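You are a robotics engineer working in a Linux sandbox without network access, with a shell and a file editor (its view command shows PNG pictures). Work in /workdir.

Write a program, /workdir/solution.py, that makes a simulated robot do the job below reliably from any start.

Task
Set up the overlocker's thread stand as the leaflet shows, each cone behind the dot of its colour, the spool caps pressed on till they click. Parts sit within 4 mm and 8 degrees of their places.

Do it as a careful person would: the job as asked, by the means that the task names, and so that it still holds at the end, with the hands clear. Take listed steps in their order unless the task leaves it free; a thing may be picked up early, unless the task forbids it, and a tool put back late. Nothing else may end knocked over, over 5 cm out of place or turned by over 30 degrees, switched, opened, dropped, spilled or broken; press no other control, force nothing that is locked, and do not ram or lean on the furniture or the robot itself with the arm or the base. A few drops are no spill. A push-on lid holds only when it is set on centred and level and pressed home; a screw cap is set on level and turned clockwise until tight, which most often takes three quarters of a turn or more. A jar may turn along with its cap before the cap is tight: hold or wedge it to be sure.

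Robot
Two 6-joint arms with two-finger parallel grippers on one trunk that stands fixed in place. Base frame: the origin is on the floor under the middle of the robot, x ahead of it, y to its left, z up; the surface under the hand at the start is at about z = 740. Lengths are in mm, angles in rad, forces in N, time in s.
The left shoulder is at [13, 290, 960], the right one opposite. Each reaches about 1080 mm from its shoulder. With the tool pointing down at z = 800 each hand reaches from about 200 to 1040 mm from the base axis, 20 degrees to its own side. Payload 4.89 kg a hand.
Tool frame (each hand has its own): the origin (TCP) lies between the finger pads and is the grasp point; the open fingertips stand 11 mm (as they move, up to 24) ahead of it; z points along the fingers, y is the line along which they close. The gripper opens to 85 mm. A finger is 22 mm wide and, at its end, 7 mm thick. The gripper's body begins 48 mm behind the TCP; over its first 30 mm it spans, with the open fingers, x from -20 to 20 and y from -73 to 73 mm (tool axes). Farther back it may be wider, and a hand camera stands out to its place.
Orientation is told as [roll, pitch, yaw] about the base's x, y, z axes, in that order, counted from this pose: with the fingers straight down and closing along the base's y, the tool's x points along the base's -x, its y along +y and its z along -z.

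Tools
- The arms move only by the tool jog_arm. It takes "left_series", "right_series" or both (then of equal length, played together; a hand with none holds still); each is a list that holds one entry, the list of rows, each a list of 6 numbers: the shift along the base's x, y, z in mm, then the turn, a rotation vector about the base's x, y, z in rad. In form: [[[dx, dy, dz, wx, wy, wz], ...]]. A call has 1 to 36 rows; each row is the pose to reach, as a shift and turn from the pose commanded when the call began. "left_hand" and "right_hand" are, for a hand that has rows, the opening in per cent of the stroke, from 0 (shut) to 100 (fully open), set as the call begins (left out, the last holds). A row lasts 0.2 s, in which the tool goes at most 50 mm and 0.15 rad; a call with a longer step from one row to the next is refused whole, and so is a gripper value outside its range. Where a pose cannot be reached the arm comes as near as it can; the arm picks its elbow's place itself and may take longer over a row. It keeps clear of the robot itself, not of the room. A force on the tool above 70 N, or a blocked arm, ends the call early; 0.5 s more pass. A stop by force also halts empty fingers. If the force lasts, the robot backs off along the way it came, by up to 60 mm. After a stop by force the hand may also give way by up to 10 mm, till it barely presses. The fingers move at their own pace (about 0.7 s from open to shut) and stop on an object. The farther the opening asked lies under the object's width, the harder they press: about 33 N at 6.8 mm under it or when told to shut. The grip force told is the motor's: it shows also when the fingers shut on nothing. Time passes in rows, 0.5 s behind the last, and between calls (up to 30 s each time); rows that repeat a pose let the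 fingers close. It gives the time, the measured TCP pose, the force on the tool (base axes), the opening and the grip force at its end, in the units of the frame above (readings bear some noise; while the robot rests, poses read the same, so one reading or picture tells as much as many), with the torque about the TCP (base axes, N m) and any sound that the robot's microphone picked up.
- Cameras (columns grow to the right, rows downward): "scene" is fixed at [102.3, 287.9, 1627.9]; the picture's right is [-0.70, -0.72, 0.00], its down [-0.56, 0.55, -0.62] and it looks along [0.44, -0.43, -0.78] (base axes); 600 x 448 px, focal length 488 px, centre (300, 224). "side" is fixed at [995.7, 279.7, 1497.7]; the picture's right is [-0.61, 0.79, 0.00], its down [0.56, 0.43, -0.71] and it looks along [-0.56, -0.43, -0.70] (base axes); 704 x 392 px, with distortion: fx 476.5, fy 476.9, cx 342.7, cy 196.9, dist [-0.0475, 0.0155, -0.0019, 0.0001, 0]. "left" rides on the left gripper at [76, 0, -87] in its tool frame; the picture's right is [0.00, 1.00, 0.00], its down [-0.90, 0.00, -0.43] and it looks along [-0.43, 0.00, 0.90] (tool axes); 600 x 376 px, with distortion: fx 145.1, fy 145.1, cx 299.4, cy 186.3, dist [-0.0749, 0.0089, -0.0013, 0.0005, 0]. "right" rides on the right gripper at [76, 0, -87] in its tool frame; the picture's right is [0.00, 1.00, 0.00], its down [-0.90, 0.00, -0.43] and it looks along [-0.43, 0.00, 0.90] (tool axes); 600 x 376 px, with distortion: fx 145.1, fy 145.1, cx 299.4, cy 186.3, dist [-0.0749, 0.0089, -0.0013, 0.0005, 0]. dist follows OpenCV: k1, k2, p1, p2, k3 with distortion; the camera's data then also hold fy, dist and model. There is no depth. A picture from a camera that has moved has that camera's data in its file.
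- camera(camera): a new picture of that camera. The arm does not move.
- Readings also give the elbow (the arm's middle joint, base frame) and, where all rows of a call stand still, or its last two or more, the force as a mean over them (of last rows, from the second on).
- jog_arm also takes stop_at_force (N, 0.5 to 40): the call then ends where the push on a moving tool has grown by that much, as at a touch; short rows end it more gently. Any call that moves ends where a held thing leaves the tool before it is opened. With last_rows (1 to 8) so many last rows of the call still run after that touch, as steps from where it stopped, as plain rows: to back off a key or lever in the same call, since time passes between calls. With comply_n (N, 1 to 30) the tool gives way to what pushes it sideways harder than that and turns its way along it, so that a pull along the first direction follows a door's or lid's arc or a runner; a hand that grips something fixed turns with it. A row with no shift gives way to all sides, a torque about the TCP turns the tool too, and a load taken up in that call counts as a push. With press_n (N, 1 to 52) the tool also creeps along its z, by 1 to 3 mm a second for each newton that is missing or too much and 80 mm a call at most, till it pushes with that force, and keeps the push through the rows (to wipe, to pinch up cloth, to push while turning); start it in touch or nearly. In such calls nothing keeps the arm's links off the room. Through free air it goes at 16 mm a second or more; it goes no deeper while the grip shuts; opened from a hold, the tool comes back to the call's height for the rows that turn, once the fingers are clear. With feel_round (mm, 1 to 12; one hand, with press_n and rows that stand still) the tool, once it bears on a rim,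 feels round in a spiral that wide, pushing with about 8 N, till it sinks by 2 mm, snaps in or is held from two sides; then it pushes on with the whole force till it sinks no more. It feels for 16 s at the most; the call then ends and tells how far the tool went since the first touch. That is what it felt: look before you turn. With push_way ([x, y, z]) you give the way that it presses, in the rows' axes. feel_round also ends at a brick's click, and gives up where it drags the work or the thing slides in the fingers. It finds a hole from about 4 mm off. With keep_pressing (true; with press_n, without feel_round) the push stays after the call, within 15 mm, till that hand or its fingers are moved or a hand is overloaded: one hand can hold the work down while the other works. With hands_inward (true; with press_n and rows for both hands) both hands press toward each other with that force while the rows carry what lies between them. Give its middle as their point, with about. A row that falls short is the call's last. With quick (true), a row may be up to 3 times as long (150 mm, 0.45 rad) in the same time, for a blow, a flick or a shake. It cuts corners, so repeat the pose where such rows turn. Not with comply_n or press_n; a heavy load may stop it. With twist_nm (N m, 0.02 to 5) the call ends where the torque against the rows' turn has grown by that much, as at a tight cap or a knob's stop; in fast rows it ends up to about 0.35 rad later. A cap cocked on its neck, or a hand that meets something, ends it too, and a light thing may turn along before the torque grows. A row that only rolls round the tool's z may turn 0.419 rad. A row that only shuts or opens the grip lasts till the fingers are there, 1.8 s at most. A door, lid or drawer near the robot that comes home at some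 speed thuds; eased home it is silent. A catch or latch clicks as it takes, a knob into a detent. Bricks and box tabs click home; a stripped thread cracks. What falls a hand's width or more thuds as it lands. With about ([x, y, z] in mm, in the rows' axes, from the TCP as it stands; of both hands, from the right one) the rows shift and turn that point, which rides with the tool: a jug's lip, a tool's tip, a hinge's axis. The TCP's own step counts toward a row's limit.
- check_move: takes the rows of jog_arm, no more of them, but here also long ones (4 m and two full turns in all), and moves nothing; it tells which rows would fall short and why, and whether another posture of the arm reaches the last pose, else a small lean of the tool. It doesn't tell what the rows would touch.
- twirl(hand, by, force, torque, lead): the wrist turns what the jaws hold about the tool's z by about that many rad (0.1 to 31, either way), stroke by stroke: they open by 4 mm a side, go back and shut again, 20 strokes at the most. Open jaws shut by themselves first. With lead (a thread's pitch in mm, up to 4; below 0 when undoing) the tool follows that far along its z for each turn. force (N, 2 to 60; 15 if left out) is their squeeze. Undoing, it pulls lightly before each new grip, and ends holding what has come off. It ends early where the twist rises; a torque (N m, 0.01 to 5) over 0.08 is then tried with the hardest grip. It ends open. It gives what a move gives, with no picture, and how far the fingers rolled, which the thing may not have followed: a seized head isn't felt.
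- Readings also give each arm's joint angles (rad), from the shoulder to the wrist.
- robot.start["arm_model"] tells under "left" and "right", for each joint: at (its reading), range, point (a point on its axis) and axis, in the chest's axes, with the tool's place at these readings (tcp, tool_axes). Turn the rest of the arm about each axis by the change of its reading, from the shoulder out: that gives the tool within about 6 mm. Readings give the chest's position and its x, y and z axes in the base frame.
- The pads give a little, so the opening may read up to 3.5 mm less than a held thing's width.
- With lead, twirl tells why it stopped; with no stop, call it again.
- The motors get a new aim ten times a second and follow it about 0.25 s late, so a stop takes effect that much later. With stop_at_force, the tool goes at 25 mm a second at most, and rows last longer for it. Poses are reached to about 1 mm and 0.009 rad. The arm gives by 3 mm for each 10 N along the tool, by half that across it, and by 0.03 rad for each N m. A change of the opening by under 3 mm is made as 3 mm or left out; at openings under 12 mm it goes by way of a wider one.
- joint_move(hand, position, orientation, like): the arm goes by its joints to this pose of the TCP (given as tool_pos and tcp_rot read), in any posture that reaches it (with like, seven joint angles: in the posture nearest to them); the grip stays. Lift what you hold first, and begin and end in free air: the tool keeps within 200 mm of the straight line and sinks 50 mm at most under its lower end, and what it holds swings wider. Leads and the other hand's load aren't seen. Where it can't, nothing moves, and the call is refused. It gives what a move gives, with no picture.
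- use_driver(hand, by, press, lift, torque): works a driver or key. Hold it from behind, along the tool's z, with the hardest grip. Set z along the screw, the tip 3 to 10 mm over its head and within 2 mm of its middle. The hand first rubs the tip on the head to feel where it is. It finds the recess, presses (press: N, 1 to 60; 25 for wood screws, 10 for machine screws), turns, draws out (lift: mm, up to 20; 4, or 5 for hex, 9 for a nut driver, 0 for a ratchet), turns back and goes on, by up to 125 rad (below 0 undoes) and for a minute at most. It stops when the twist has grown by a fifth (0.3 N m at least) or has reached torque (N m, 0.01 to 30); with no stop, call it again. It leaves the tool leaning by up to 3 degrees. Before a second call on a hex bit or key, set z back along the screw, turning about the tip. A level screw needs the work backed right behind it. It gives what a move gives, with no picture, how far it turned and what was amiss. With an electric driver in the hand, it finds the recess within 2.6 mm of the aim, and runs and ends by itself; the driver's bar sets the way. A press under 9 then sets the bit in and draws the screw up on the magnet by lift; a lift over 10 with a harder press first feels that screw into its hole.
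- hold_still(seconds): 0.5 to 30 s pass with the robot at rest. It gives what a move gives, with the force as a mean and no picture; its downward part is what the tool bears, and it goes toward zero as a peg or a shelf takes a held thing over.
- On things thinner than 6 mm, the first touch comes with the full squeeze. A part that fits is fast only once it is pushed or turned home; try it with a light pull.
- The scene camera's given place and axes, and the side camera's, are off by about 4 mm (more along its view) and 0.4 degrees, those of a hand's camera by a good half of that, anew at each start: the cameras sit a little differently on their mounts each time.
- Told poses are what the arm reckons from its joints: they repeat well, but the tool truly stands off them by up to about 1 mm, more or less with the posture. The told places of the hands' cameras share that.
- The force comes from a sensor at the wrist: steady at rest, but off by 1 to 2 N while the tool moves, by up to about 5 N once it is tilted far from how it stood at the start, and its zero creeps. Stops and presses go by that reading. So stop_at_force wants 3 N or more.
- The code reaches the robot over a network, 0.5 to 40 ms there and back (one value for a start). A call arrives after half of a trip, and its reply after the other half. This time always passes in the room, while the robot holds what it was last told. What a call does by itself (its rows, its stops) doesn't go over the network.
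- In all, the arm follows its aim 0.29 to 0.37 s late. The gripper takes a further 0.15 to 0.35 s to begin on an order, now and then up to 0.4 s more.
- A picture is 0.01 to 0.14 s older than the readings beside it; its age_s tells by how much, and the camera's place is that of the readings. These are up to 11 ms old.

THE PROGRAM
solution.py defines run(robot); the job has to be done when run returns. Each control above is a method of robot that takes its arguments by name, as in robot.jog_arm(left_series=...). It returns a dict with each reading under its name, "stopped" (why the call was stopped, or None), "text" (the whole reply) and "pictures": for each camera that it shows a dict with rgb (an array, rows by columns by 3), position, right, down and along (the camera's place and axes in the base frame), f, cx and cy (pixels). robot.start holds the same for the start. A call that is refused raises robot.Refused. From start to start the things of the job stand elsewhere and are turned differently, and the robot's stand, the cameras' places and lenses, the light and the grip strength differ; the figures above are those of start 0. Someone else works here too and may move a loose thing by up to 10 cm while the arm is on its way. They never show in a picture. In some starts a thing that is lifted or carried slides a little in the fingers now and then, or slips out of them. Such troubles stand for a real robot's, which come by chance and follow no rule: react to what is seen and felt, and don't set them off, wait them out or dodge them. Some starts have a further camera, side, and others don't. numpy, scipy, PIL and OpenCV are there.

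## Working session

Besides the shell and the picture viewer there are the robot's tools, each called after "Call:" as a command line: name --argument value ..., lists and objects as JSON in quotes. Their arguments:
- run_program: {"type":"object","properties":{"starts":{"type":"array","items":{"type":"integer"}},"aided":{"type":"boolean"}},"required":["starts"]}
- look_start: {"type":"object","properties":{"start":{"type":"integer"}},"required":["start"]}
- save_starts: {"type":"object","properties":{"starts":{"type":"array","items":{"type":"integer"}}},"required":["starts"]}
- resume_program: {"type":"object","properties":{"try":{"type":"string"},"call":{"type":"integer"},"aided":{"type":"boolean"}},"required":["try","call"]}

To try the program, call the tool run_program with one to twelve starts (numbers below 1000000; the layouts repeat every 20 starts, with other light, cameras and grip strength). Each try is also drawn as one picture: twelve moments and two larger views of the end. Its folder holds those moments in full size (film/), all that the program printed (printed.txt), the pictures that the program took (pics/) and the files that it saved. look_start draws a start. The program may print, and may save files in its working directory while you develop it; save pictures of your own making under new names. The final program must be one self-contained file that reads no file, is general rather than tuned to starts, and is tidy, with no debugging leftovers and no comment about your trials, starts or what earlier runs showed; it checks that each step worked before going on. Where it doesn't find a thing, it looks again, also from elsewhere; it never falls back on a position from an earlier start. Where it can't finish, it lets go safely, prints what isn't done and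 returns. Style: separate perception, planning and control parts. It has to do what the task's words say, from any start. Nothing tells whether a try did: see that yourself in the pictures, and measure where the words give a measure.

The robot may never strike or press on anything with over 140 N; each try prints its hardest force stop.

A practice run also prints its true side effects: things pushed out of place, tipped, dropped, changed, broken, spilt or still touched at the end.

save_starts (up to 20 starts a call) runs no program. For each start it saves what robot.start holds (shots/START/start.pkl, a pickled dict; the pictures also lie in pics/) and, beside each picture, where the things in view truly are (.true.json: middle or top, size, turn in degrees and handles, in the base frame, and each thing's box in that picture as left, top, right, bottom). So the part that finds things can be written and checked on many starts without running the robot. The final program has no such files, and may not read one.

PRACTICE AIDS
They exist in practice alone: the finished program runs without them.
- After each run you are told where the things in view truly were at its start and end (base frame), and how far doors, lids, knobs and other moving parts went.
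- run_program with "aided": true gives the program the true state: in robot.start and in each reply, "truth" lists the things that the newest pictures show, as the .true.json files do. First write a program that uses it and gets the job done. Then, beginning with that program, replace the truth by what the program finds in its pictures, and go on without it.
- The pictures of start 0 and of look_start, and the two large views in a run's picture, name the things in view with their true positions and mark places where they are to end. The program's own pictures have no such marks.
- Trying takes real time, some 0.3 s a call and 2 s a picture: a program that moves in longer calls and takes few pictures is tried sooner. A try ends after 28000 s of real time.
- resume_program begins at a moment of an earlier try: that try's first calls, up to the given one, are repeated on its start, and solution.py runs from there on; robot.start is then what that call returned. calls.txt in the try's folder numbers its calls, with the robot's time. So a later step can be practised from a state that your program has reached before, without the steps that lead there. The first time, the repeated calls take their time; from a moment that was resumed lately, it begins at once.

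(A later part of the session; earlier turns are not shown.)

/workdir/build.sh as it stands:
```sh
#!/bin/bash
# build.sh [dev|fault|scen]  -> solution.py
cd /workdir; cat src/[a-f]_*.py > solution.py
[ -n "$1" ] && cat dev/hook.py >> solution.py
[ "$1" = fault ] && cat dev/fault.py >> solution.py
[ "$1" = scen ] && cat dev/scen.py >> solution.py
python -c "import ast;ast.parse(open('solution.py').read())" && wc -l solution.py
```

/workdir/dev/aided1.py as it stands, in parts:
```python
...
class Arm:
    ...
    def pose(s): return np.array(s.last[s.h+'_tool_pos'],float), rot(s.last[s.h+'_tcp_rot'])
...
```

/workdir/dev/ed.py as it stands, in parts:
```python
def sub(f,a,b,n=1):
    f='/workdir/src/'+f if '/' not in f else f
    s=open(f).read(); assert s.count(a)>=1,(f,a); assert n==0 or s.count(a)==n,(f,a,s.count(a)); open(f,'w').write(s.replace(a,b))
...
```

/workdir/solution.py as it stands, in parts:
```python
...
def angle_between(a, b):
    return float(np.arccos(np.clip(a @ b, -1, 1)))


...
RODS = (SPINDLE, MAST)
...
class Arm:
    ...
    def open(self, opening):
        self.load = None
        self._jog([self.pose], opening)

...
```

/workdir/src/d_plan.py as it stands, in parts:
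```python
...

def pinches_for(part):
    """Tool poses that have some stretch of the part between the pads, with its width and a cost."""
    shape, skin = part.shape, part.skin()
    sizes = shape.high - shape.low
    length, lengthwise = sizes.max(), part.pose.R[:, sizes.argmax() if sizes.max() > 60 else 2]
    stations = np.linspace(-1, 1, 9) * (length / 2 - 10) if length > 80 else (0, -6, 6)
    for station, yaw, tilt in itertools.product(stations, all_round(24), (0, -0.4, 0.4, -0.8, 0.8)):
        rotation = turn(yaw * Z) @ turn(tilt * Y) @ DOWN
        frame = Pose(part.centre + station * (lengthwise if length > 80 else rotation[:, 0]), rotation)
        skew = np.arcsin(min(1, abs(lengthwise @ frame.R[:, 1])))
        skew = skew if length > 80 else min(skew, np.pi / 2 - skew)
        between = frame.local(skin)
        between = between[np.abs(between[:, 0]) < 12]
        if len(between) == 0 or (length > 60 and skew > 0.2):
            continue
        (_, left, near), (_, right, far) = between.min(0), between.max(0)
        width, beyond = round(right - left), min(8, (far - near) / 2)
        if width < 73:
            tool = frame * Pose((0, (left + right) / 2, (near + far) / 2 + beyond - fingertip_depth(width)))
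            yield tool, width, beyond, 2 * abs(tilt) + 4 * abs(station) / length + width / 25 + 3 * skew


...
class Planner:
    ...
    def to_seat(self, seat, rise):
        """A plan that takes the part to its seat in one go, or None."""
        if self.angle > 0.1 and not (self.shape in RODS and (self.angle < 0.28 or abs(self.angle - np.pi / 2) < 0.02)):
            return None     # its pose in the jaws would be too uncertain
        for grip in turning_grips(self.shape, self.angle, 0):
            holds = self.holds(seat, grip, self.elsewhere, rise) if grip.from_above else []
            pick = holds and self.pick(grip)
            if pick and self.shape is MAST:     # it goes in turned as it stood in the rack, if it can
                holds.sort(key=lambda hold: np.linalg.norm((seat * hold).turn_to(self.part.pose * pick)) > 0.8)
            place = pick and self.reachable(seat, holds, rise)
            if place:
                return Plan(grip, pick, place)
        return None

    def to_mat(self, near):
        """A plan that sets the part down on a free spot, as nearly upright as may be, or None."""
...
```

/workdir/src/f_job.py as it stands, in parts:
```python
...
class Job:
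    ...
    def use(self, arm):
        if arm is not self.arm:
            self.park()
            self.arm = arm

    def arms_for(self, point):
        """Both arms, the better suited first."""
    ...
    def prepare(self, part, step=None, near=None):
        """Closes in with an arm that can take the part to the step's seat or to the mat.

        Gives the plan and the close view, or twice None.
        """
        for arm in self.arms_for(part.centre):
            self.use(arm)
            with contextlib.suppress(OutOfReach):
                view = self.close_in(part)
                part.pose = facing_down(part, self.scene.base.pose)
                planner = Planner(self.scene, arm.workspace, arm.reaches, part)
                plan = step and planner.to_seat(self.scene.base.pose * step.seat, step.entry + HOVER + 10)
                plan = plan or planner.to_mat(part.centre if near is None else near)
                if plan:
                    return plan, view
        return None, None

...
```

```bash
cd /workdir && cat src/b_view.py; cat dev/rv.py; cat dev/lg.sh
```

```text
# ======================================================================================
# Perception
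# ======================================================================================

# A tint is (log(red / green), log(blue / green)) once the picture's white is 1.
# Colours: the direction of the tint, how far it may differ, and the least length of the tint.
HUES = {"blue": (1.8, 0.7, 0.11), "red": (0.0, 0.31, 0.17), "green": (-2.25, 0.65, 0.1),
        "yellow": (-1.22, 0.34, 0.17)}
# Other materials: the ranges of the brightness and of the tint.
MATERIALS = {
    "brown": ((0.15, 0.8), (0.11, 0.27), (-0.22, -0.04)),
    "dark": ((0.0, 0.49), (-0.1, 0.1), (-0.1, 0.1)),
    "grey": ((0.2, 0.85), (-0.14, 0.05), (-0.01, 0.14)),
    "metal": ((0.2, 2.0), (-0.1, 0.11), (-0.1, 0.1)),
    "pale": ((0.3, 2.0), (-0.15, 0.18), (-0.22, 0.15)),
    "white": ((0.5, 2.0), (-0.08, 0.1), (-0.1, 0.08)),
}


@dataclass(eq=False)
class Thing:
    shape: Shape
    pose: Pose
    score: float = 0.0
    setbacks: tuple = ()    # for each failure to pick it up, the tool's pose then, if any

    @property
    def centre(self):
        return self.pose.apply(self.shape.middle)

    @property
    def plausible(self):
        return self.score > (0.26 if self.shape in RODS else 0.35)

    def skin(self):
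        return self.pose.apply(self.shape.skin)

    def bulk(self):
        """Points on the thing and in its hollow."""
        return self.pose.apply(self.shape.bulk)

    def laid(self, angle, level):
        """The thing put on that level at that angle from upright; an upright rod keeps its top's place."""
        axis = self.pose.axis
        if angle:
            pose = resting(self.shape, angle, np.arctan2(axis[1], axis[0]), level).shifted(self.centre * [1, 1, 0])
            return Thing(self.shape, pose)
        top = self.pose.apply(self.shape.height * Z if self.shape in RODS else self.shape.middle)
        return Thing(self.shape, Pose([*top[:2], level], turn_between(axis, Z) @ self.pose.R))

    def distance(self, other):
        return float(np.linalg.norm(self.centre - other.centre))

    def gap_to(self, other):
        """How near the two come, seen from above."""
        return float(cKDTree(self.skin()[:, :2]).query(other.skin()[::5, :2])[0].min())

    def overlaps(self, other):
        """Whether a good part of one lies within the other, which two real things cannot do."""
        if self.distance(other) > self.shape.radius + other.shape.radius:
            return False
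        share = 0.25 if self.shape is other.shape else 0.5
        return any(a.shape.encloses(a.pose.local(b.pose.apply(b.shape.skin[::7]))).mean() > share
                   for a, b in ((self, other), (other, self)))


def white_of(rgb):
    """The colour of white things: the less reddish half of the picture's bright pixels."""
    pixels = rgb[::4, ::4].reshape(-1, 3) + 1
    pixels = pixels[pixels.max(1) <= max(250, np.percentile(pixels.max(1), 50))]
    pixels = pixels[pixels.sum(1) >= np.percentile(pixels.sum(1), 65)]
    warmth = pixels[:, 0] / pixels[:, 2]
    return np.median(pixels[warmth <= np.median(warmth)], axis=0)


def sample(image, pixels):
    """The image's values at an array of (column, row) places; zero outside of it."""
    flat = pixels.reshape(-1, 2).astype(np.float32)
    padded = np.pad(flat, ((0, 1000 - len(flat) % 1000), (0, 0))).reshape(-1, 1000, 2)
    values = cv2.remap(image, padded, None, cv2.INTER_LINEAR)
    return values.reshape(-1, *image.shape[2:])[:len(flat)].reshape(pixels.shape[:-1] + image.shape[2:])


class View:
    """One picture of a hand camera, with the camera's pose and the hand that is in the way."""

    def __init__(self, picture, tool, gap, mount=Pose()):
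        axes = np.array([picture["right"], picture["down"], picture["along"]], float).T
        self.told = Pose(picture["position"], Rotation.from_matrix(axes).as_matrix())
        self.camera = self.told * mount
        self.tool, self.hand = tool, hand_blocks(gap)
        self.focal = np.float32([picture["f"], picture.get("fy", picture["f"])])
        self.middle = np.float32([picture["cx"], picture["cy"]])
        self.distortion = [float(k) for k in picture.get("dist", np.zeros(5))]
        rgb = np.asarray(picture["rgb"], np.float32)
        balanced = rgb / white_of(rgb)
        self.image = np.where(rgb > 249, balanced.max(2, keepdims=True), balanced)  # burnt out is not tinted
        self._prepare_edges()
        self._prepare_materials()
        self._prepare_clear_area()

    def _prepare_edges(self):
        """Maps the colour gradient, and its doubled direction faded out where it is weak."""
        smooth = cv2.GaussianBlur(self.image, (0, 0), 0.6)
        dx = cv2.Scharr(smooth, cv2.CV_32F, 1, 0) / 32
        dy = cv2.Scharr(smooth, cv2.CV_32F, 0, 1) / 32
        self.gradient = dx, dy
        self.level = smooth.mean(2) + 0.1
        xx, yy, xy = ((a * b).sum(2) / self.level ** 2 for a, b in ((dx, dx), (dy, dy), (dx, dy)))
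        self.noise = 0.03 + float(np.median(np.sqrt(xx + yy)))
        self.direction = np.dstack([xx - yy, 2 * xy]) / (xx + yy + self.noise ** 2)[..., None]
        self.weight = np.ones_like(self.level)

    def _prepare_materials(self):
        smooth = cv2.GaussianBlur(self.image, (0, 0), 0.8)
        logs = np.log(smooth + 0.03)
        self.tint = logs[..., ::2] - logs[..., 1:2]
        features = np.dstack([smooth.mean(2), self.tint])
        self.maps = {name: cv2.inRange(features, *np.transpose(ranges)) / np.float32(255)
                     for name, ranges in MATERIALS.items()}
        hue, strength = np.arctan2(self.tint[..., 1], self.tint[..., 0]), np.linalg.norm(self.tint, axis=2)
        for colour, (usual, leeway, least) in HUES.items():
            self.maps[colour] = np.float32((np.abs(hue - usual) < leeway) & (strength > least))
        self.maps["coloured"] = sum(self.maps[colour] for colour in COLOURS).clip(0, 1)
        self.maps["steel"] = np.maximum(self.maps["metal"], 0.7 * self.maps["brown"])   # it mirrors the mat
        self.maps["edge"] = np.linalg.norm(self.direction, axis=2) ** 2

    def _prepare_clear_area(self):
        self.clear = np.zeros(self.level.shape, np.float32)
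        self.clear[3:-3, 3:-3] = 1
        self.framed = self.clear.copy()
        for block in self.hand:
            pixels = self.project(self.tool.apply(np.r_[block.corners, block.creases[0]]))
            cv2.fillConvexPoly(self.clear, cv2.convexHull(pixels.round().astype(np.int32)), 0)
        self.clear = cv2.erode(self.clear, np.ones((5, 5), np.uint8))

    def without(self, things):
        """The same view with the edges of those things rubbed out."""
        kept = np.ones(self.level.shape, np.float32)
        for thing in things:
            points, normals = self.outline(thing, [other for other in things if other is not thing])
            pixels, along = self.project(points), 3 * normals[:, ::-1] * [-1, 1]
            cv2.polylines(kept, np.stack([pixels - along, pixels + along], 1).round().astype(np.int32), False, 0, 2)
        view = copy.copy(self)
        view.direction, view.weight = self.direction * kept[..., None], 0.4 + 0.6 * kept
        view.maps = {**self.maps, "edge": self.maps["edge"] * kept}
        return view

    def project(self, points):
        inside = self.camera.local(points).astype(np.float32)
        depth = np.maximum(inside[..., 2], 1)
        x, y = inside[..., 0] / depth, inside[..., 1] / depth
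        k1, k2, p1, p2, k3 = self.distortion
        r2 = np.minimum(x * x + y * y, 9)
        radial = 1 + r2 * (k1 + r2 * (k2 + r2 * k3))
        return np.stack([x * radial + 2 * p1 * x * y + p2 * (r2 + 2 * x * x),
                         y * radial + 2 * p2 * x * y + p1 * (r2 + 2 * y * y)],
                        -1) * self.focal + self.middle

    def sees(self, points, things):
        """Which points are in the picture and hidden neither by the hand nor by the things."""
        pixels = self.project(points)
        seen = sample(self.framed, pixels) > 0.99
        rays = self.camera.p - points
        lengths = np.linalg.norm(rays, axis=1, keepdims=True)
        rays = rays / lengths
        beside_hand = sample(self.clear, pixels) > 0.99
        beyond_hand = self.tool.local(points)[:, 2] > 30
        seen &= beside_hand | ~beyond_hand
        steps = np.r_[1:30:1.5, 30:210:3.0]
        trails = points[:, None] + np.minimum(steps, lengths - 30)[..., None] * rays[:, None]
        for thing in things:
            offsets = thing.centre - points
            along = np.maximum(np.einsum("ij,ij->i", offsets, rays), 0)
            test = seen & (np.einsum("ij,ij->i", offsets, offsets) - along ** 2 < thing.shape.radius ** 2)
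            if test.any():
                seen[test] = ~thing.shape.contains(thing.pose.local(trails[test])).any(1)
        test = seen & ~beside_hand
        for block in self.hand if test.any() else ():
            seen[test] &= ~block.contains(self.tool.local(trails[test]), margin=1.0).any(1)
        return seen

    def outline(self, thing, others):
        """The thing's visible edge points, and the edges' normals there in the picture."""
        points, ways = thing.shape.edges(thing.pose.local(self.camera.p))
        points, ways = thing.pose.apply(points), ways @ thing.pose.R.T
        seen = self.sees(points, [thing, *others])
        points, ways = points[seen], ways[seen]
        along = unit(self.project(points + ways) - self.project(points - ways))
        return points, along[:, ::-1] * [-1, 1]

    def faces(self, thing, others):
        """Points on the thing's visible faces, and their materials."""
        points, normals, materials = thing.shape.patches
        points, normals = thing.pose.apply(points), normals @ thing.pose.R.T
        seen = (unit(self.camera.p - points) * normals).sum(1) > 0.25
        seen[seen] = self.sees(points[seen], [thing, *others])
        return points[seen], materials[seen]

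    def match(self, points, normals, reach):
        """How far along each normal the picture's edge lies, in pixels, and how distinct it is."""
        offsets = np.arange(-reach - 0.25, reach + 0.3, 0.25)
        pixels = self.project(points)[:, None] + offsets[:, None] * normals[:, None]
        across = sum(sample(d, pixels) * normals[:, None, i, None] for i, d in enumerate(self.gradient))
        strength = np.linalg.norm(across, axis=2)
        strength = cv2.GaussianBlur(strength, (5, 1), 1.5) / sample(self.level, pixels).mean(1)[:, None]
        before, here, after = strength[:, :-2], strength[:, 1:-1], strength[:, 2:]
        merit = (here >= before) * (here > after) * np.sqrt(here) * np.exp(-(offsets[1:-1] / reach) ** 2)
        best = np.arange(len(points)), merit.argmax(1)
        bend = np.minimum(before[best] - 2 * here[best] + after[best], -1e-9)
        found = offsets[1:-1][best[1]] + 0.25 * np.clip((before - after)[best] / (2 * bend), -1, 1)
        return found, (merit[best] > 0) * here[best] ** 2 / (here[best] ** 2 + (2 * self.noise) ** 2)

    def slopes(self, points, normals):
        """How many pixels along its normal each point moves per mm along the base's axes."""
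        moves = self.project(points[:, None] + np.eye(3)) - self.project(points[:, None] - np.eye(3))
        return (moves * normals[:, None]).sum(2) / 2


def rate(thing, views, others=(), shifts=np.zeros((1, 3))):
    """How well the pictures show the thing, from 0 to 1, for each of some small shifts of it."""
    edges, weight, colours = [], 1e-9, {}
    for view in views:
        points, normals = view.outline(thing, others)
        doubled = np.c_[normals[:, 0] ** 2 - normals[:, 1] ** 2, 2 * normals.prod(1)]
        pixels = view.project(shifts[:, None] + points)
        edges.append((sample(view.direction, pixels) * doubled).sum(2))
        weight += sample(view.weight, pixels).clip(0.4).sum(1)
        points, materials = view.faces(thing, others)
        for name in set(materials):
            pixels = view.project(shifts[:, None] + points[materials == name])
            colours.setdefault(name, []).append(sample(view.maps[name], pixels))
    edges = np.hstack(edges)
    if edges.shape[1] < 15 or not colours:
        return np.zeros(len(shifts))
    shares = [(np.hstack(hits).sum(1) + 0.5) / (np.hstack(hits).shape[1] + 1) for hits in colours.values()]
    return edges.sum(1).clip(0) / weight * np.prod(shares, axis=0) ** (0.5 / len(shares))


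def robust_step(slopes, misses, weights, state, spread):
    """The least-squares change of the state that edge misses ask for, outliers set aside.

    The state is the deviation from what was expected, the spread that expectation's sigma.
    """
    step, scale = np.zeros(len(state)), 2.0
    for _ in range(5):
        trust = weights / (1 + ((misses - slopes @ step) / scale) ** 2) ** 2
        stiffness = slopes.T @ (trust[:, None] * slopes) + np.diag(spread ** -2.0)
        step = np.linalg.solve(stiffness, slopes.T @ (trust * misses) - state / spread ** 2)
        scale = max(0.7, 0.6 * scale)
    return step


def nudged(pose, change, pivot, axes):
    """The pose shifted and turned about the pivot by six numbers that count along the axes."""
    rotation = turn(axes @ change[3:])
    return Pose(pivot + rotation @ (pose.p - pivot) + axes @ change[:3], rotation @ pose.R)


def lever_slopes(slopes, points, pivot, axes):
    return np.c_[slopes @ axes, np.cross(points - pivot, slopes) @ axes]


def refine(thing, views, spread, others=(), axes=np.eye(3), pivot=None, reaches=(4, 3, 2, 1.5, 1.5)):
    """The thing with its edges laid on the pictures' edges.

    The spread tells how freely it may shift along the axes and turn about them.
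    """
    pivot = thing.centre if pivot is None else pivot
    state, fitted = np.zeros(6), thing
    for reach in reaches:
        rows = []
        for view in views:
            points, normals = view.outline(fitted, others)
            if len(points):
                slopes = lever_slopes(view.slopes(points, normals), points, pivot + axes @ state[:3], axes)
                rows.append((slopes, *view.match(points, normals, reach)))
        if not rows:
            break
        state += robust_step(*stacked(rows), state, np.array(spread, float))
        fitted = Thing(thing.shape, nudged(thing.pose, state, pivot, axes))
    return Thing(thing.shape, fitted.pose, float(rate(fitted, views, others)[0]))


def calibrate(base, views):
    """Fits the base and the camera's mount to views from several sides; gives both."""
    spread = np.array([10, 10, 10, 0.004, 0.004, 0.1, 2, 2, 2, 0.004, 0.004, 0.004])
    state, fitted, mount = np.zeros(12), base, Pose()
    for reach in (5, 4, 3, 2, 1.5, 1.5, 1.5):
        rows = []
        for view in views:
            view.camera = view.told * mount
            points, normals = view.outline(fitted, ())
            slopes = view.slopes(points, normals)
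            rows.append((np.c_[lever_slopes(slopes, points, fitted.centre, np.eye(3)),
                               -lever_slopes(slopes, points, view.camera.p, view.camera.R)],
                         *view.match(points, normals, reach)))
        state += robust_step(*stacked(rows), state, spread)
        fitted = Thing(base.shape, nudged(base.pose, state[:6], base.centre, np.eye(3)))
        mount = Pose(state[6:9], turn(state[9:]))
    fitted.score = min(float(rate(fitted, [view])[0]) for view in views)
    return fitted, mount


def probes_of(shape, stance):
    """Points of the shape that show from above in that stance, by the map they should show on."""
    eye = stance.local(stance.apply(shape.middle) + [20, 30, 500])
    points, normals, materials = shape.patches
    upper = normals @ stance.R[2] > (-0.1 if shape in RODS and stance.axis[2] > 0.9 else 0.3)
    groups = {name: points[upper & (materials == name)] for name in set(materials[upper])}
    groups["edge"] = shape.edges(eye)[0]
    probes = {}
    for name, points in groups.items():
        trails = points[:, None] + np.arange(1, 40, 2.0)[:, None] * unit(eye - points)[:, None]
        points = points[~shape.contains(trails).any(1)]
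        if len(points):
            probes[name] = stance.apply(points[::1 + len(points) // 30])
    return probes


def likely_poses(shape, views, stances, middle, reach, step, count):
    """A quick sweep over a grid for the poses that colours and edges suggest, a few at each place."""
    border = int(2 * shape.radius / step) + 2
    columns, rows = (np.broadcast_to(reach, 2) / step).astype(int)
    xs = middle[0] + step * np.arange(-columns - border, columns + border + 1)
    ys = middle[1] + step * np.arange(-rows - border, rows + border + 1)

    @functools.lru_cache(maxsize=None)
    def layer(name, height):
        points = np.stack(np.meshgrid(xs, ys, [height], indexing="ij"), -1)[:, :, 0]
        shown = sum(sample(np.dstack([view.maps[name] * view.clear, view.clear]), view.project(points))
                    for view in views)
        return (shown[..., 0] + 0.03) / (shown[..., 1] + 0.1)

    found = []
    for stance in stances:
        promise = 1.0
        for name, points in probes_of(shape, stance).items():
            cells = np.round(points / step).astype(int) + [border, border, 0]
            promise = promise * sum(layer(name, k * step)[i:i + 2 * columns + 1, j:j + 2 * rows + 1]
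                                    for i, j, k in cells) / len(cells)
        peaks = np.argwhere(promise >= cv2.dilate(promise, np.ones((7, 7))))
        for i, j in peaks[np.argsort(-promise[tuple(peaks.T)])[:count]]:
            found.append((promise[i, j], stance.shifted([xs[i + border], ys[j + border], 0])))
    poses, taken = [], collections.Counter()
    for _, pose in sorted(found, key=lambda entry: -entry[0]):
        place = (*pose.apply(shape.middle)[:2] // 40, round(2 * pose.axis[2]))
        taken[place] += 1
        if taken[place] <= 7:
            poses.append(pose)
            if len(poses) == count:
                break
    return poses


def search(shape, views, stances, middle, reach, others=(), step=3.0, count=100):
    """Rough matches of the shape in any of the stances within reach of the middle, best first."""
    shifts = np.array(list(itertools.product(*[step * np.arange(-2, 2.1, 2 / 3)] * 2, [0])))
    found = []
    for pose in likely_poses(shape, views, stances, middle, reach, step, count):
        thing = Thing(shape, pose)
        if not any(thing.overlaps(other) for other in others):
            scores = rate(thing, views, others, shifts)
            found.append(Thing(shape, pose.shifted(shifts[scores.argmax()]), scores.max()))
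    return sorted(found, key=lambda thing: -thing.score)
"""helpers to replay dev-hook data: L=load(run); v=view(L[i]); T=things(L[i])"""
import pickle,glob,os,time,sys
for f in sorted(glob.glob('/workdir/src/[a-f]_*.py')): exec(compile(open(f).read(),f,'exec'))
np.set_printoptions(precision=1,suppress=True,linewidth=220)
SH={s.name:s for s in [BASE,RACK,SPINDLE,HOLDER,CAP,MAST,GUIDE,*CONES.values()]}
def load(run):
    L=pickle.load(open(f'/workdir/runs/{run}/data.pkl','rb'))
    for l in L:
        if l['pic']['rgb'].ndim<3: l['pic']['rgb']=cv2.imdecode(l['pic']['rgb'],1)
    return L
def view(l,mount=None):
    v=View(l['pic'],Pose(*l['pose']),l['gap'],mount or Pose(*l['mount'])); v.rgb=l['pic']['rgb']; return v
def things(l): return [Thing(SH[n],Pose(p,R)) for n,p,R in l['things']]
def truth(l,name): return [t for t in l['truth'] or [] if t['name']==name]
def draw(v,things,crop=(0,0,600,376),z=1,label=''):
    x0,y0,x1,y1=crop
    im=cv2.resize((255*(v.rgb[y0:y1,x0:x1,::-1]/255)**.7).astype(np.uint8),None,fx=z,fy=z,interpolation=cv2.INTER_CUBIC)
    f=lambda uv: ((uv-[x0,y0]+.5)*z-.5)
    for t in things:
        P,N=v.outline(t,[o for o in things if o is not t])
        for q in f(v.project(P)):
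            if np.abs(q).max()<5000: cv2.circle(im,(int(round(q[0])),int(round(q[1]))),1 if z>1.5 else 0,(0,255,0),-1)
    cv2.putText(im,str(label),(3,14),0,0.5,(255,0,255),1)
    return im
def sheet(ims,cols,out='a.png'):
    ims=list(ims)
    while len(ims)%cols: ims.append(ims[0]*0)
    cv2.imwrite('/workdir/pics/'+out,np.vstack([np.hstack(ims[k:k+cols]) for k in range(0,len(ims),cols)]))
def show(run,idx,crop=(150,40,450,280),z=2,cols=3,over=True):
    L=load(run) if isinstance(run,str) else run
    sheet([draw(view(L[i]),things(L[i]) if over else [],crop,z,i) for i in idx],cols)
def fmt(x):
    if x is None: return 'None'
    return '%s@%s ax%s s%.2f'%(x.shape.name,x.centre,np.round(x.pose.axis*100).astype(int),x.score)
def ortho(v,x0,x1,y0,y1,z,res=1.0):
    xs=np.arange(x0,x1,res); ys=np.arange(y0,y1,res)
    P=np.stack(np.meshgrid(xs,ys,[z],indexing='ij'),-1)[:,:,0]
    im=sample(np.ascontiguousarray(v.rgb[:,:,::-1]),v.project(P)); im=(255*(im/255.)**.7).astype(np.uint8)
    for x in range(int(np.ceil(x0/100))*100,int(x1),100): im[int((x-x0)/res),::5]=(255,0,255); cv2.putText(im,str(x),(0,int((x-x0)/res)),0,.35,(0,0,255))
    for y in range(int(np.ceil(y0/100))*100,int(y1),100): im[::5,int((y-y0)/res)]=(255,0,255); cv2.putText(im,str(y),(int((y-y0)/res),10),0,.35,(0,0,255))
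    return im
def pics(run,t0,t1): return [int(l.split()[2]) for l in open(f'/workdir/runs/{run}/log.txt') if ' pic ' in l and t0<=float(l.split()[0])<=t1]
def scene_of(run,l,but=None):
    T=things(l); sc=Scene(T[0]); k=[t.shape for t in T].index(RACK)
    sc.fitted=[(t.shape,T[0].pose.inverse()*t.pose) for t in T[1:k]]; sc.rack=T[k]; sc.loose=T[k+1:]
    m=[x for x in open(f'/workdir/runs/{run}/log.txt') if 'stock mat@' in x]
    m=m[-1].split('[')[1].split(']')[0].split() if m else sc.rack.pose.p[:2]+[-100,-275]
    sc.mat=Thing(MAT,Pose((float(m[0]),float(m[1]),sc.level-9))); sc.leaflet_x=sc.mat.pose.p[0]+180
    return sc
TN={'base':'thread stand base','mast':'square mast'}
def err(x,l):
    n=x.shape.name; n=TN.get(n,'overlocker cone' if n.endswith(' cone') else n)
    T=[t for ll in l for t in truth(ll,n)]
    if not T: return ''
    c=x.pose.apply([-19,0,10]) if x.shape is GUIDE else x.centre
    t=min(T,key=lambda t:np.linalg.norm(c-t['centre'])); return ' err%s t%s'%(c-t['centre'],t['tilt'])
#!/bin/bash
# lg.sh run t0 t1 [width] : condensed log
awk -v a=$2 -v b=$3 '$1>=a && $1<=b' /workdir/runs/$1/log.txt | grep -v "   pic\|jog.*\] gap [0-9.]* $\|changed by as much\|follow_base True\|attempt .*True\|^[0-9.]* locate\|^[0-9.]* pick \[\|slide_home\|  ! " | sed 's/ cpu[0-9.]*//; s/  */ /g; s/\[ /[/g; s/ mm along the base//; s/, \[View[^]]*\], [0-9.]*//' | cut -c1-${4:-230}
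```

```bash
cd /workdir && dev/lg.sh 021_start221 1530 1940 200 | head -90; cat dev/hook.py | head -120
```

```text
1530.2 measure [spindle@[501.1 -70.2 754.2] ax[-1 -100 0] s0.57 (err [-0.9 -0.2 0.2] tilt 90)] -> True
1530.2 to_seat -> None
1530.2 to_mat -> None
1530.2 in_the_way [spindle@[501.1 -70.2 754.2] ax[-1 -100 0] s0.57 (err [-0.9 -0.2 0.2] tilt 90)] -> []
1530.2 shove -> [P[511.6 -4.6 775.4] z[0 0 -100] y[0 -100 0], [-0.5 -209. 0. ]]
1549.4 make_room [spindle@[501.1 -70.2 754.2] ax[-1 -100 0] s0.57 (err [64.1 -12.2 -48.8] tilt 0)] -> None
1549.4 attempt [spindle at +96] -> False
1549.4 check left hand would fall short: row 4, 5, 6, 7, 8 (row 4: joint 6 at its end (1 is at the shoulder); short by 22.0 mm and 2.583 rad; another posture of the arm reaches the last pose)
1549.4 check left hand would fall short: row 5, 6, 7, 8, 9 (row 5: joint 6 at its end (1 is at the shoulder); short by 14.0 mm and 2.478 rad; another posture of the arm reaches the last pose)
1562.2 find_pushed -> P[493.2 183.5 749.6] z[0 0 100] y[0 100 0]
1562.2 find_strays -> [spindle@[508.1 -266.1 753.9] ax[15 -99 0] s0.61 (err [-0.9 0.9 -0.1] tilt 90), spindle@[499.9 -233.3 769.7] ax[25 -90 -35] s0.27 (err [-9.1 33.7 15.7] tilt 90), spindle@[458.8 -
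1581.9 examine -> spindle@[508.4 -265.4 755. ] ax[15 -99 0] s0.61 (err [-0.6 1.6 1. ] tilt 90)
1585.2 measure [spindle@[508.6 -267.4 754.3] ax[16 -99 0] s0.62 (err [-0.4 -0.4 0.3] tilt 90)] -> True
1585.2 to_seat -> None
1585.2 landing -> [P[-20.2 0. 48. ] z[100 0 0] y[0 100 0], P[472.3 -380.6 754.7] z[-100 0 0] y[0 -100 0]]
1585.2 to_mat -> Plan lean 1.57 above False w 10 give 3.5 spot P[472.3 -380.6 754.7] z[-100 0 0] y[0 -100 0]
1588.4 measure [spindle@[508.6 -267.1 753.8] ax[16 -99 0] s0.67 (err [-0.4 -0.1 -0.2] tilt 90)] -> True
1591.0 measure [spindle@[508.6 -267.1 753.5] ax[16 -99 0] s0.68 (err [-0.4 -0.1 -0.5] tilt 90)] -> True
1605.3 set_down [P[-20.2 0. 48. ] z[100 0 0] y[0 100 0], P[472.3 -380.6 754.7] z[-100 0 0] y[0 -100 0], 30] -> None
1605.3 attempt [spindle at +96] -> False
1611.1 measure [spindle@[424.3 -381.2 754.3] ax[-100 2 0] s0.24 (err [-0.7 -8.2 0.3] tilt 90)] -> False
1611.1 PRINT spindle at +96: the spindle is no longer there
1625.9 find_pushed -> P[493.1 183.5 749.6] z[0 0 100] y[0 100 0]
1625.9 find_strays -> [spindle@[424.7 -372.5 753.9] ax[-100 -2 0] s0.57 (err [-0.3 0.5 -0.1] tilt 90), spindle@[421.6 -373. 771. ] ax[-92 -1 -39] s0.31 (err [-3.4 0. 17. ] tilt 90), spindle@[445. -328
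1645.9 examine -> spindle@[425. -373.9 754.5] ax[-100 1 0] s0.60 (err [-0. -0.9 0.5] tilt 90)
1649.0 measure [spindle@[425.6 -373.9 754.3] ax[-100 0 0] s0.66 (err [0.6 -0.9 0.3] tilt 90)] -> True
1649.0 check left hand would fall short: row 3, 4, 5, 6, 7, 8 (row 3: the arm would meet the other arm; short by 11.0 mm and 0.262 rad; no clear posture reaches the last pose from here; it does with t
1649.0 check left hand would fall short: row 3, 4, 5, 6, 7, 8 (row 3: the arm would meet the other arm; short by 11.0 mm and 0.297 rad; no clear posture reaches the last pose from here; it does with t
1649.0 check left hand would fall short: row 3, 4, 5, 6, 7, 8 (row 3: the arm would meet the other arm; short by 18.0 mm and 0.524 rad; no clear posture reaches the last pose from here)
1649.0 check left hand would fall short: row 3, 4, 5, 6, 7 (row 3: the arm would meet the other arm; short by 16.0 mm and 0.401 rad; no clear posture reaches the last pose from here; it does with the 
1649.0 check left hand would fall short: row 3, 4, 5, 6, 7 (row 3: the arm would meet the other arm; short by 15.0 mm and 0.419 rad; no clear posture reaches the last pose from here; it does with the 
1649.0 to_seat -> None
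1649.0 landing -> [P[-20.2 0. 48. ] z[100 0 0] y[0 -100 0], P[472.3 -380.6 754.7] z[-100 0 0] y[0 -100 0]]
1649.0 to_mat -> Plan lean -1.57 above False w 10 give 3.5 spot P[472.3 -380.6 754.7] z[-100 0 0] y[0 -100 0]
1654.2 measure [spindle@[424.2 -373.6 754.6] ax[-100 1 0] s0.65 (err [-0.8 -0.6 0.6] tilt 90)] -> True
1658.3 measure [spindle@[424.1 -373.3 754.6] ax[-100 0 0] s0.67 (err [-0.9 -0.3 0.6] tilt 90)] -> True
1668.4 set_down [P[-20.2 0. 48. ] z[100 0 0] y[0 -100 0], P[472.3 -380.6 754.7] z[-100 0 0] y[0 -100 0], 30] -> None
1668.4 attempt [spindle at +96] -> False
1674.2 measure [spindle@[424.2 -382.1 754.2] ax[-100 1 0] s0.64 (err [0.2 -1.1 0.2] tilt 90)] -> True
1674.2 check left hand would fall short: row 2, 3, 4, 5, 6, 7 (row 2: the arm would meet the other arm; short by 6.0 mm and 0.157 rad; no clear posture reaches the last pose from here; it does with th
1674.2 check left hand would fall short: row 3, 4, 5, 6, 7, 8 (row 3: the arm would meet the other arm; short by 11.0 mm and 0.349 rad; no clear posture reaches the last pose from here; it does with t
1674.2 check left hand would fall short: row 2, 3, 4, 5, 6, 7, 8 (row 2: the arm would meet the other arm; short by 2.0 mm and 0.07 rad; no clear posture reaches the last pose from here)
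1674.2 check left hand would fall short: row 3, 4, 5, 6, 7 (row 3: the arm would meet the other arm; short by 17.0 mm and 0.436 rad; no clear posture reaches the last pose from here; it does with the 
1674.2 check left hand would fall short: row 3, 4, 5, 6, 7 (row 3: the arm would meet the other arm; short by 17.0 mm and 0.471 rad; no clear posture reaches the last pose from here; it does with the 
1674.2 to_seat -> None
1674.2 landing -> [P[-20.2 0. 48. ] z[100 0 0] y[0 -100 0], P[472.3 -380.6 754.7] z[-100 0 0] y[0 -100 0]]
1674.2 to_mat -> Plan lean -1.57 above False w 10 give 3.5 spot P[472.3 -380.6 754.7] z[-100 0 0] y[0 -100 0]
1679.4 measure [spindle@[423.2 -381.1 754.6] ax[-100 -1 0] s0.64 (err [-0.8 -0.1 0.6] tilt 90)] -> True
1683.3 measure [spindle@[423.3 -381.3 754.4] ax[-100 0 0] s0.64 (err [-0.7 -0.3 0.4] tilt 90)] -> True
1693.2 set_down [P[-20.2 0. 48. ] z[100 0 0] y[0 -100 0], P[472.3 -380.6 754.7] z[-100 0 0] y[0 -100 0], 30] -> None
1693.2 attempt [spindle at +96] -> False
1698.9 measure [spindle@[426.4 -380. 754.2] ax[-100 0 0] s0.63 (err [0.4 -1. 0.2] tilt 90)] -> True
1698.9 check left hand would fall short: row 3, 4, 5, 6, 7, 8 (row 3: the arm would meet the other arm; short by 11.0 mm and 0.279 rad; no clear posture reaches the last pose from here; it does with t
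1698.9 check left hand would fall short: row 3, 4, 5, 6, 7, 8 (row 3: the arm would meet the other arm; short by 11.0 mm and 0.314 rad; no clear posture reaches the last pose from here; it does with t
1698.9 check left hand would fall short: row 3, 4, 5, 6, 7, 8 (row 3: the arm would meet the other arm; short by 19.0 mm and 0.541 rad; no clear posture reaches the last pose from here)
1698.9 check left hand would fall short: row 3, 4, 5, 6, 7 (row 3: the arm would meet the other arm; short by 17.0 mm and 0.436 rad; no clear posture reaches the last pose from here; it does with the 
1698.9 check left hand would fall short: row 3, 4, 5, 6, 7 (row 3: the arm would meet the other arm; short by 16.0 mm and 0.454 rad; no clear posture reaches the last pose from here; it does with the 
1698.9 to_seat -> None
1698.9 landing -> [P[-20.2 0. 48. ] z[100 0 0] y[0 -100 0], P[472.3 -380.6 754.7] z[-100 0 0] y[0 -100 0]]
1698.9 to_mat -> Plan lean -1.57 above False w 10 give 3.5 spot P[472.3 -380.6 754.7] z[-100 0 0] y[0 -100 0]
1704.1 measure [spindle@[425.7 -379.7 754.6] ax[-100 1 0] s0.65 (err [-0.3 -0.7 0.6] tilt 90)] -> True
1708.0 measure [spindle@[425.4 -379.3 754.5] ax[-100 0 0] s0.66 (err [-0.6 -0.3 0.5] tilt 90)] -> True
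1717.9 set_down [P[-20.2 0. 48. ] z[100 0 0] y[0 -100 0], P[472.3 -380.6 754.7] z[-100 0 0] y[0 -100 0], 30] -> None
1717.9 attempt [spindle at +96] -> False
1723.6 measure [spindle@[426.9 -380.7 754.3] ax[-100 0 0] s0.63 (err [0.9 -0.7 0.3] tilt 90)] -> True
1723.6 check left hand would fall short: row 3, 4, 5, 6, 7, 8 (row 3: the arm would meet the other arm; short by 12.0 mm and 0.297 rad; no clear posture reaches the last pose from here; it does with t
1723.6 check left hand would fall short: row 3, 4, 5, 6, 7, 8 (row 3: the arm would meet the other arm; short by 11.0 mm and 0.314 rad; no clear posture reaches the last pose from here; it does with t
1723.6 check left hand would fall short: row 3, 4, 5, 6, 7, 8 (row 3: the arm would meet the other arm; short by 18.0 mm and 0.541 rad; no clear posture reaches the last pose from here)
1723.6 check left hand would fall short: row 3, 4, 5, 6, 7 (row 3: the arm would meet the other arm; short by 17.0 mm and 0.436 rad; no clear posture reaches the last pose from here; it does with the 
1723.6 check left hand would fall short: row 3, 4, 5, 6, 7 (row 3: the arm would meet the other arm; short by 16.0 mm and 0.436 rad; no clear posture reaches the last pose from here; it does with the 
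1723.6 to_seat -> None
1723.6 landing -> [P[-20.2 0. 48. ] z[100 0 0] y[0 -100 0], P[472.3 -380.6 754.7] z[-100 0 0] y[0 -100 0]]
1723.6 to_mat -> Plan lean -1.57 above False w 10 give 3.5 spot P[472.3 -380.6 754.7] z[-100 0 0] y[0 -100 0]
1728.9 measure [spindle@[426.1 -380.5 754.6] ax[-100 0 0] s0.63 (err [0.1 -0.5 0.6] tilt 90)] -> True
1731.3 measure [spindle@[425.4 -380.4 754.4] ax[-100 -1 0] s0.64 (err [-0.6 -0.4 0.4] tilt 90)] -> True
1741.6 set_down [P[-20.2 0. 48. ] z[100 0 0] y[0 -100 0], P[472.3 -380.6 754.7] z[-100 0 0] y[0 -100 0], 30] -> None
1741.6 attempt [spindle at +96] -> False
1747.3 measure [spindle@[424.6 -381.1 754.3] ax[-100 0 0] s0.64 (err [0.6 -1.1 0.3] tilt 90)] -> True
1747.3 check left hand would fall short: row 3, 4, 5, 6, 7, 8 (row 3: the arm would meet the other arm; short by 11.0 mm and 0.297 rad; no clear posture reaches the last pose from here; it does with t
1747.3 check left hand would fall short: row 3, 4, 5, 6, 7, 8 (row 3: the arm would meet the other arm; short by 12.0 mm and 0.332 rad; no clear posture reaches the last pose from here; it does with t
1747.3 check left hand would fall short: row 2, 3, 4, 5, 6, 7, 8 (row 2: the arm would meet the other arm; short by 2.0 mm and 0.07 rad; no clear posture reaches the last pose from here)
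1747.3 check left hand would fall short: row 3, 4, 5, 6, 7 (row 3: the arm would meet the other arm; short by 17.0 mm and 0.436 rad; no clear posture reaches the last pose from here; it does with the 
1747.3 check left hand would fall short: row 3, 4, 5, 6, 7 (row 3: the arm would meet the other arm; short by 17.0 mm and 0.471 rad; no clear posture reaches the last pose from here; it does with the 
1747.3 to_seat -> None
1747.3 landing -> [P[-20.2 0. 48. ] z[100 0 0] y[0 -100 0], P[472.3 -380.6 754.7] z[-100 0 0] y[0 -100 0]]
1747.3 to_mat -> Plan lean -1.57 above False w 10 give 3.5 spot P[472.3 -380.6 754.7] z[-100 0 0] y[0 -100 0]
1752.6 measure [spindle@[423. -380.9 754.4] ax[-100 0 0] s0.65 (err [-1. -0.9 0.4] tilt 90)] -> True
1756.6 measure [spindle@[423.1 -380.8 754.3] ax[-100 0 0] s0.66 (err [-0.9 -0.8 0.3] tilt 90)] -> True
1766.5 set_down [P[-20.2 0. 48. ] z[100 0 0] y[0 -100 0], P[472.3 -380.6 754.7] z[-100 0 0] y[0 -100 0], 30] -> None
1766.5 attempt [spindle at +96] -> False


# ---- dev hook ----
import pickle, time, traceback, collections
_OUT=open('log.txt','w'); _PICS=[]; _S=dict(job=None,truth=[],clock=0,taps=0); _ERR=[]
def _log(*a): print('%.1f'%_S['clock'],*a,file=_OUT,flush=True)
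np.set_printoptions(precision=1,suppress=True,linewidth=220)
def _fmt(x):
    if isinstance(x,Thing): return '%s@%s ax%s s%.2f'%(x.shape.name,x.centre,np.round(x.pose.axis*100).astype(int),x.score)+_vs(x)
    if isinstance(x,Pose): return 'P%s z%s y%s'%(x.p,np.round(x.axis*100).astype(int),np.round(x.R[:,1]*100).astype(int))
    if isinstance(x,Plan): return 'Plan lean %.2f above %s w %.0f give %.1f spot %s'%(x.grip.lean,x.grip.from_above,x.grip.width,x.grip.give,x.spot and _fmt(x.spot))
    if isinstance(x,(list,tuple)): return '['+', '.join(map(_fmt,x))+']'
    if isinstance(x,(View,Planner,Terrain)): return type(x).__name__
    if isinstance(x,(Shape,Arm)): return x.name
    if isinstance(x,float): return '%.2f'%x
    return str(x)
def _vs(x):
    n=x.shape.name; n={'base':'thread stand base','mast':'square mast'}.get(n,'overlocker cone' if n.endswith(' cone') else n)
    c=x.pose.apply([-19,0,10]) if x.shape is GUIDE else x.centre
    T=[t for t in _S['truth'] if t['name']==n]
    if not T: return ''
    t=min(T,key=lambda t:np.linalg.norm(c-t['centre'])); return ' (err %s tilt %s)'%(c-t['centre'],t['tilt'])
def _trace(cls,name,args=True):
    f=getattr(cls,name) if cls else globals()[name]
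    def g(*a,**k):
        t0=time.process_time()
        try: r=f(*a,**k)
        except Mishap as e: _log('  !',name,e); raise
        except Exception: _log('CRASH',traceback.format_exc()); _print('CRASH',traceback.format_exc()[-600:]); raise
        _log(name,_fmt(a[1:] if cls else a[:2]) if args else '','->',_fmt(r),'cpu%.1f'%(time.process_time()-t0)); return r
    if cls: setattr(cls,name,g)
    else: globals()[name]=g
for n in ('measure','locate','check_seated','slide_home','look_for_base','relocate_base','set_down','pick','attempt'): _trace(Job,n)
_trace(Planner,'to_seat',False); _trace(Planner,'to_mat',False); _trace(Job,'make_room'); _trace(Job,'in_the_way'); _trace(Planner,'shove',False); _trace(Scene,'find_strays',False); _trace(Scene,'examine',False); _trace(Planner,'landing',False); _trace(None,'find_pushed',False); _trace(None,'measure_load'); _trace(None,'calibrate'); _trace(None,'read_dots',False)
def _after(cls,name,fn):
    f=getattr(cls,name)
    def g(s,*a,**k):
        r=f(s,*a,**k); fn(s,r,*a); return r
    setattr(cls,name,g)
_after(Scene,'take_stock',lambda s,r,v:[_log('  stock',_fmt(t)) for t in s.things()[1:]+[s.mat]])
_after(Scene,'follow_base',lambda s,r,*a:_log('follow_base',r,_fmt(s.base)))
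def _sh(s,r,step,level):
    if not r: _S['taps']+=1; _ERR.append(step.shape.name)
    if s.arm.load: _log('  short %.1f'%(s.arm.held().pose.p[2]-level),_fmt(s.arm.held()))
_after(Job,'slide_home',_sh)
class _Robot:
    def __init__(s,r): s.r=r; s.start=r.start; s.Refused=r.Refused; s.n=0
    def __getattr__(s,name):
        def call(**k):
            if name=='jog_arm': k=_fault(s,k)
            r=getattr(s.r,name)(**k); s.n+=1
            _S['clock']=r.get('clock',_S['clock']); _S['truth']=r.get('truth',[]) or _S['truth']
            h='left' if 'left_series' in k else 'right'
            extra=[l for l in r['text'].split('\n') if not l.startswith(('clock','left_','right_','chest')) and 'joints allow' not in l]
            if name=='jog_arm': _log('   jog',h[0],len(k[h+'_series'][0]),r[h+'_tool_pos'],r[h+'_tcp_rot'],'F',r[h+'_wrist_force'],'gap',r[h+'_finger_gap'],extra or '')
            elif name=='check_move' and 'every' not in r['text']: _log('   check',r['text'][:230])
            elif name=='camera':
                a=getattr(_S['job'],k['camera']); p=dict(r['pictures'][k['camera']]); p['rgb']=cv2.imencode('.png',np.asarray(p['rgb']))[1]
                _PICS.append(dict(pic=p,h=a.name,pose=(a.pose.p,a.pose.R),gap=a.gap,mount=(a.mount.p,a.mount.R),truth=r.get('truth'),clock=_S['clock'],tag=str(len(_PICS)),
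                    things=[(t.shape.name,t.pose.p,t.pose.R) for t in (_S['job'].scene.things() if _S['job'].scene else [])+([a.held()] if a.load else [])]))
                _log('   pic',len(_PICS)-1)
            return r
        return call
def _fault(s,k): return k
_print=print
def print(*a,**k):
    if 'file' in k: return _print(*a,**k)
    _log('PRINT',*a)
    if str(a[0]).startswith(('done','Not done')): _print(*a)
def run(robot):
    t0=time.process_time(); r=_Robot(robot); _S['job']=job=Job(r)
    try: job.run()
    except Exception: traceback.print_exc(); _log(traceback.format_exc())
    finally:
        pickle.dump(_PICS,open('data.pkl','wb'))
        print('done %d/18 clock %.0f cpu %.0f calls %d pics %d taps %s'%(sum(s.done for s in job.steps),_S['clock'],time.process_time()-t0,r.n,len(_PICS),dict(collections.Counter(_ERR))))
```

```bash
cd /workdir && cat > /tmp/e1.py <<'EOF'
exec(open('/workdir/dev/ed.py').read())
sub('f_job.py','''        """Closes in with an arm that can take the part to the step's seat or to the mat.

        Gives the plan and the close view, or twice None.
        """
        for arm in self.arms_for(part.centre):
            self.use(arm)
''','''        """Closes in with an arm that can take the part to the step's seat or, failing that, to the mat.

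        Gives the plan and the close view, or twice None.
        """
        first, second = self.arms_for(part.centre)
        turns = [(first, True), (second, True)]
        if step and goes_straight(part):
            turns = [(first, False), (second, True), (first, True)]
        for arm, mat_will_do in turns:
            self.use(arm)
''')
sub('f_job.py','''                plan = plan or planner.to_mat(part.centre if near is None else near)
''','''                if not plan and mat_will_do:
                    plan = planner.to_mat(part.centre if near is None else near)
''')
sub('d_plan.py','''        if self.angle > 0.1 and not (self.shape in RODS and (self.angle < 0.28 or abs(self.angle - np.pi / 2) < 0.02)):
            return None     # its pose in the jaws would be too uncertain
''','''        if not goes_straight(self.part):
            return None
''')
sub('d_plan.py','''def pinches_for(part):''','''def goes_straight(part):
    """Whether the part's pose in the jaws would be sure enough to take it to its seat in one go."""
    angle = angle_between(part.pose.axis, Z)
    return angle < 0.1 or (part.shape in RODS and (angle < 0.28 or abs(angle - np.pi / 2) < 0.02))


def pinches_for(part):''')
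EOF
cat dev/ed.py; python3 /tmp/e1.py && ./build.sh dev && python3 -c "import ast;ast.parse(open('solution.py').read())"
```

```text
def sub(f,a,b,n=1):
    f='/workdir/src/'+f if '/' not in f else f
    s=open(f).read(); assert s.count(a)>=1,(f,a); assert n==0 or s.count(a)==n,(f,a,s.count(a)); open(f,'w').write(s.replace(a,b))
def between(f,a,b,new):
    """replace from the start of a up to (not including) b"""
    f='/workdir/src/'+f if '/' not in f else f
    s=open(f).read(); assert s.count(a)==1,(f,a,s.count(a)); i=s.index(a); j=s.index(b,i+1) if b else len(s); open(f,'w').write(s[:i]+new+s[j:])
2211 solution.py
```

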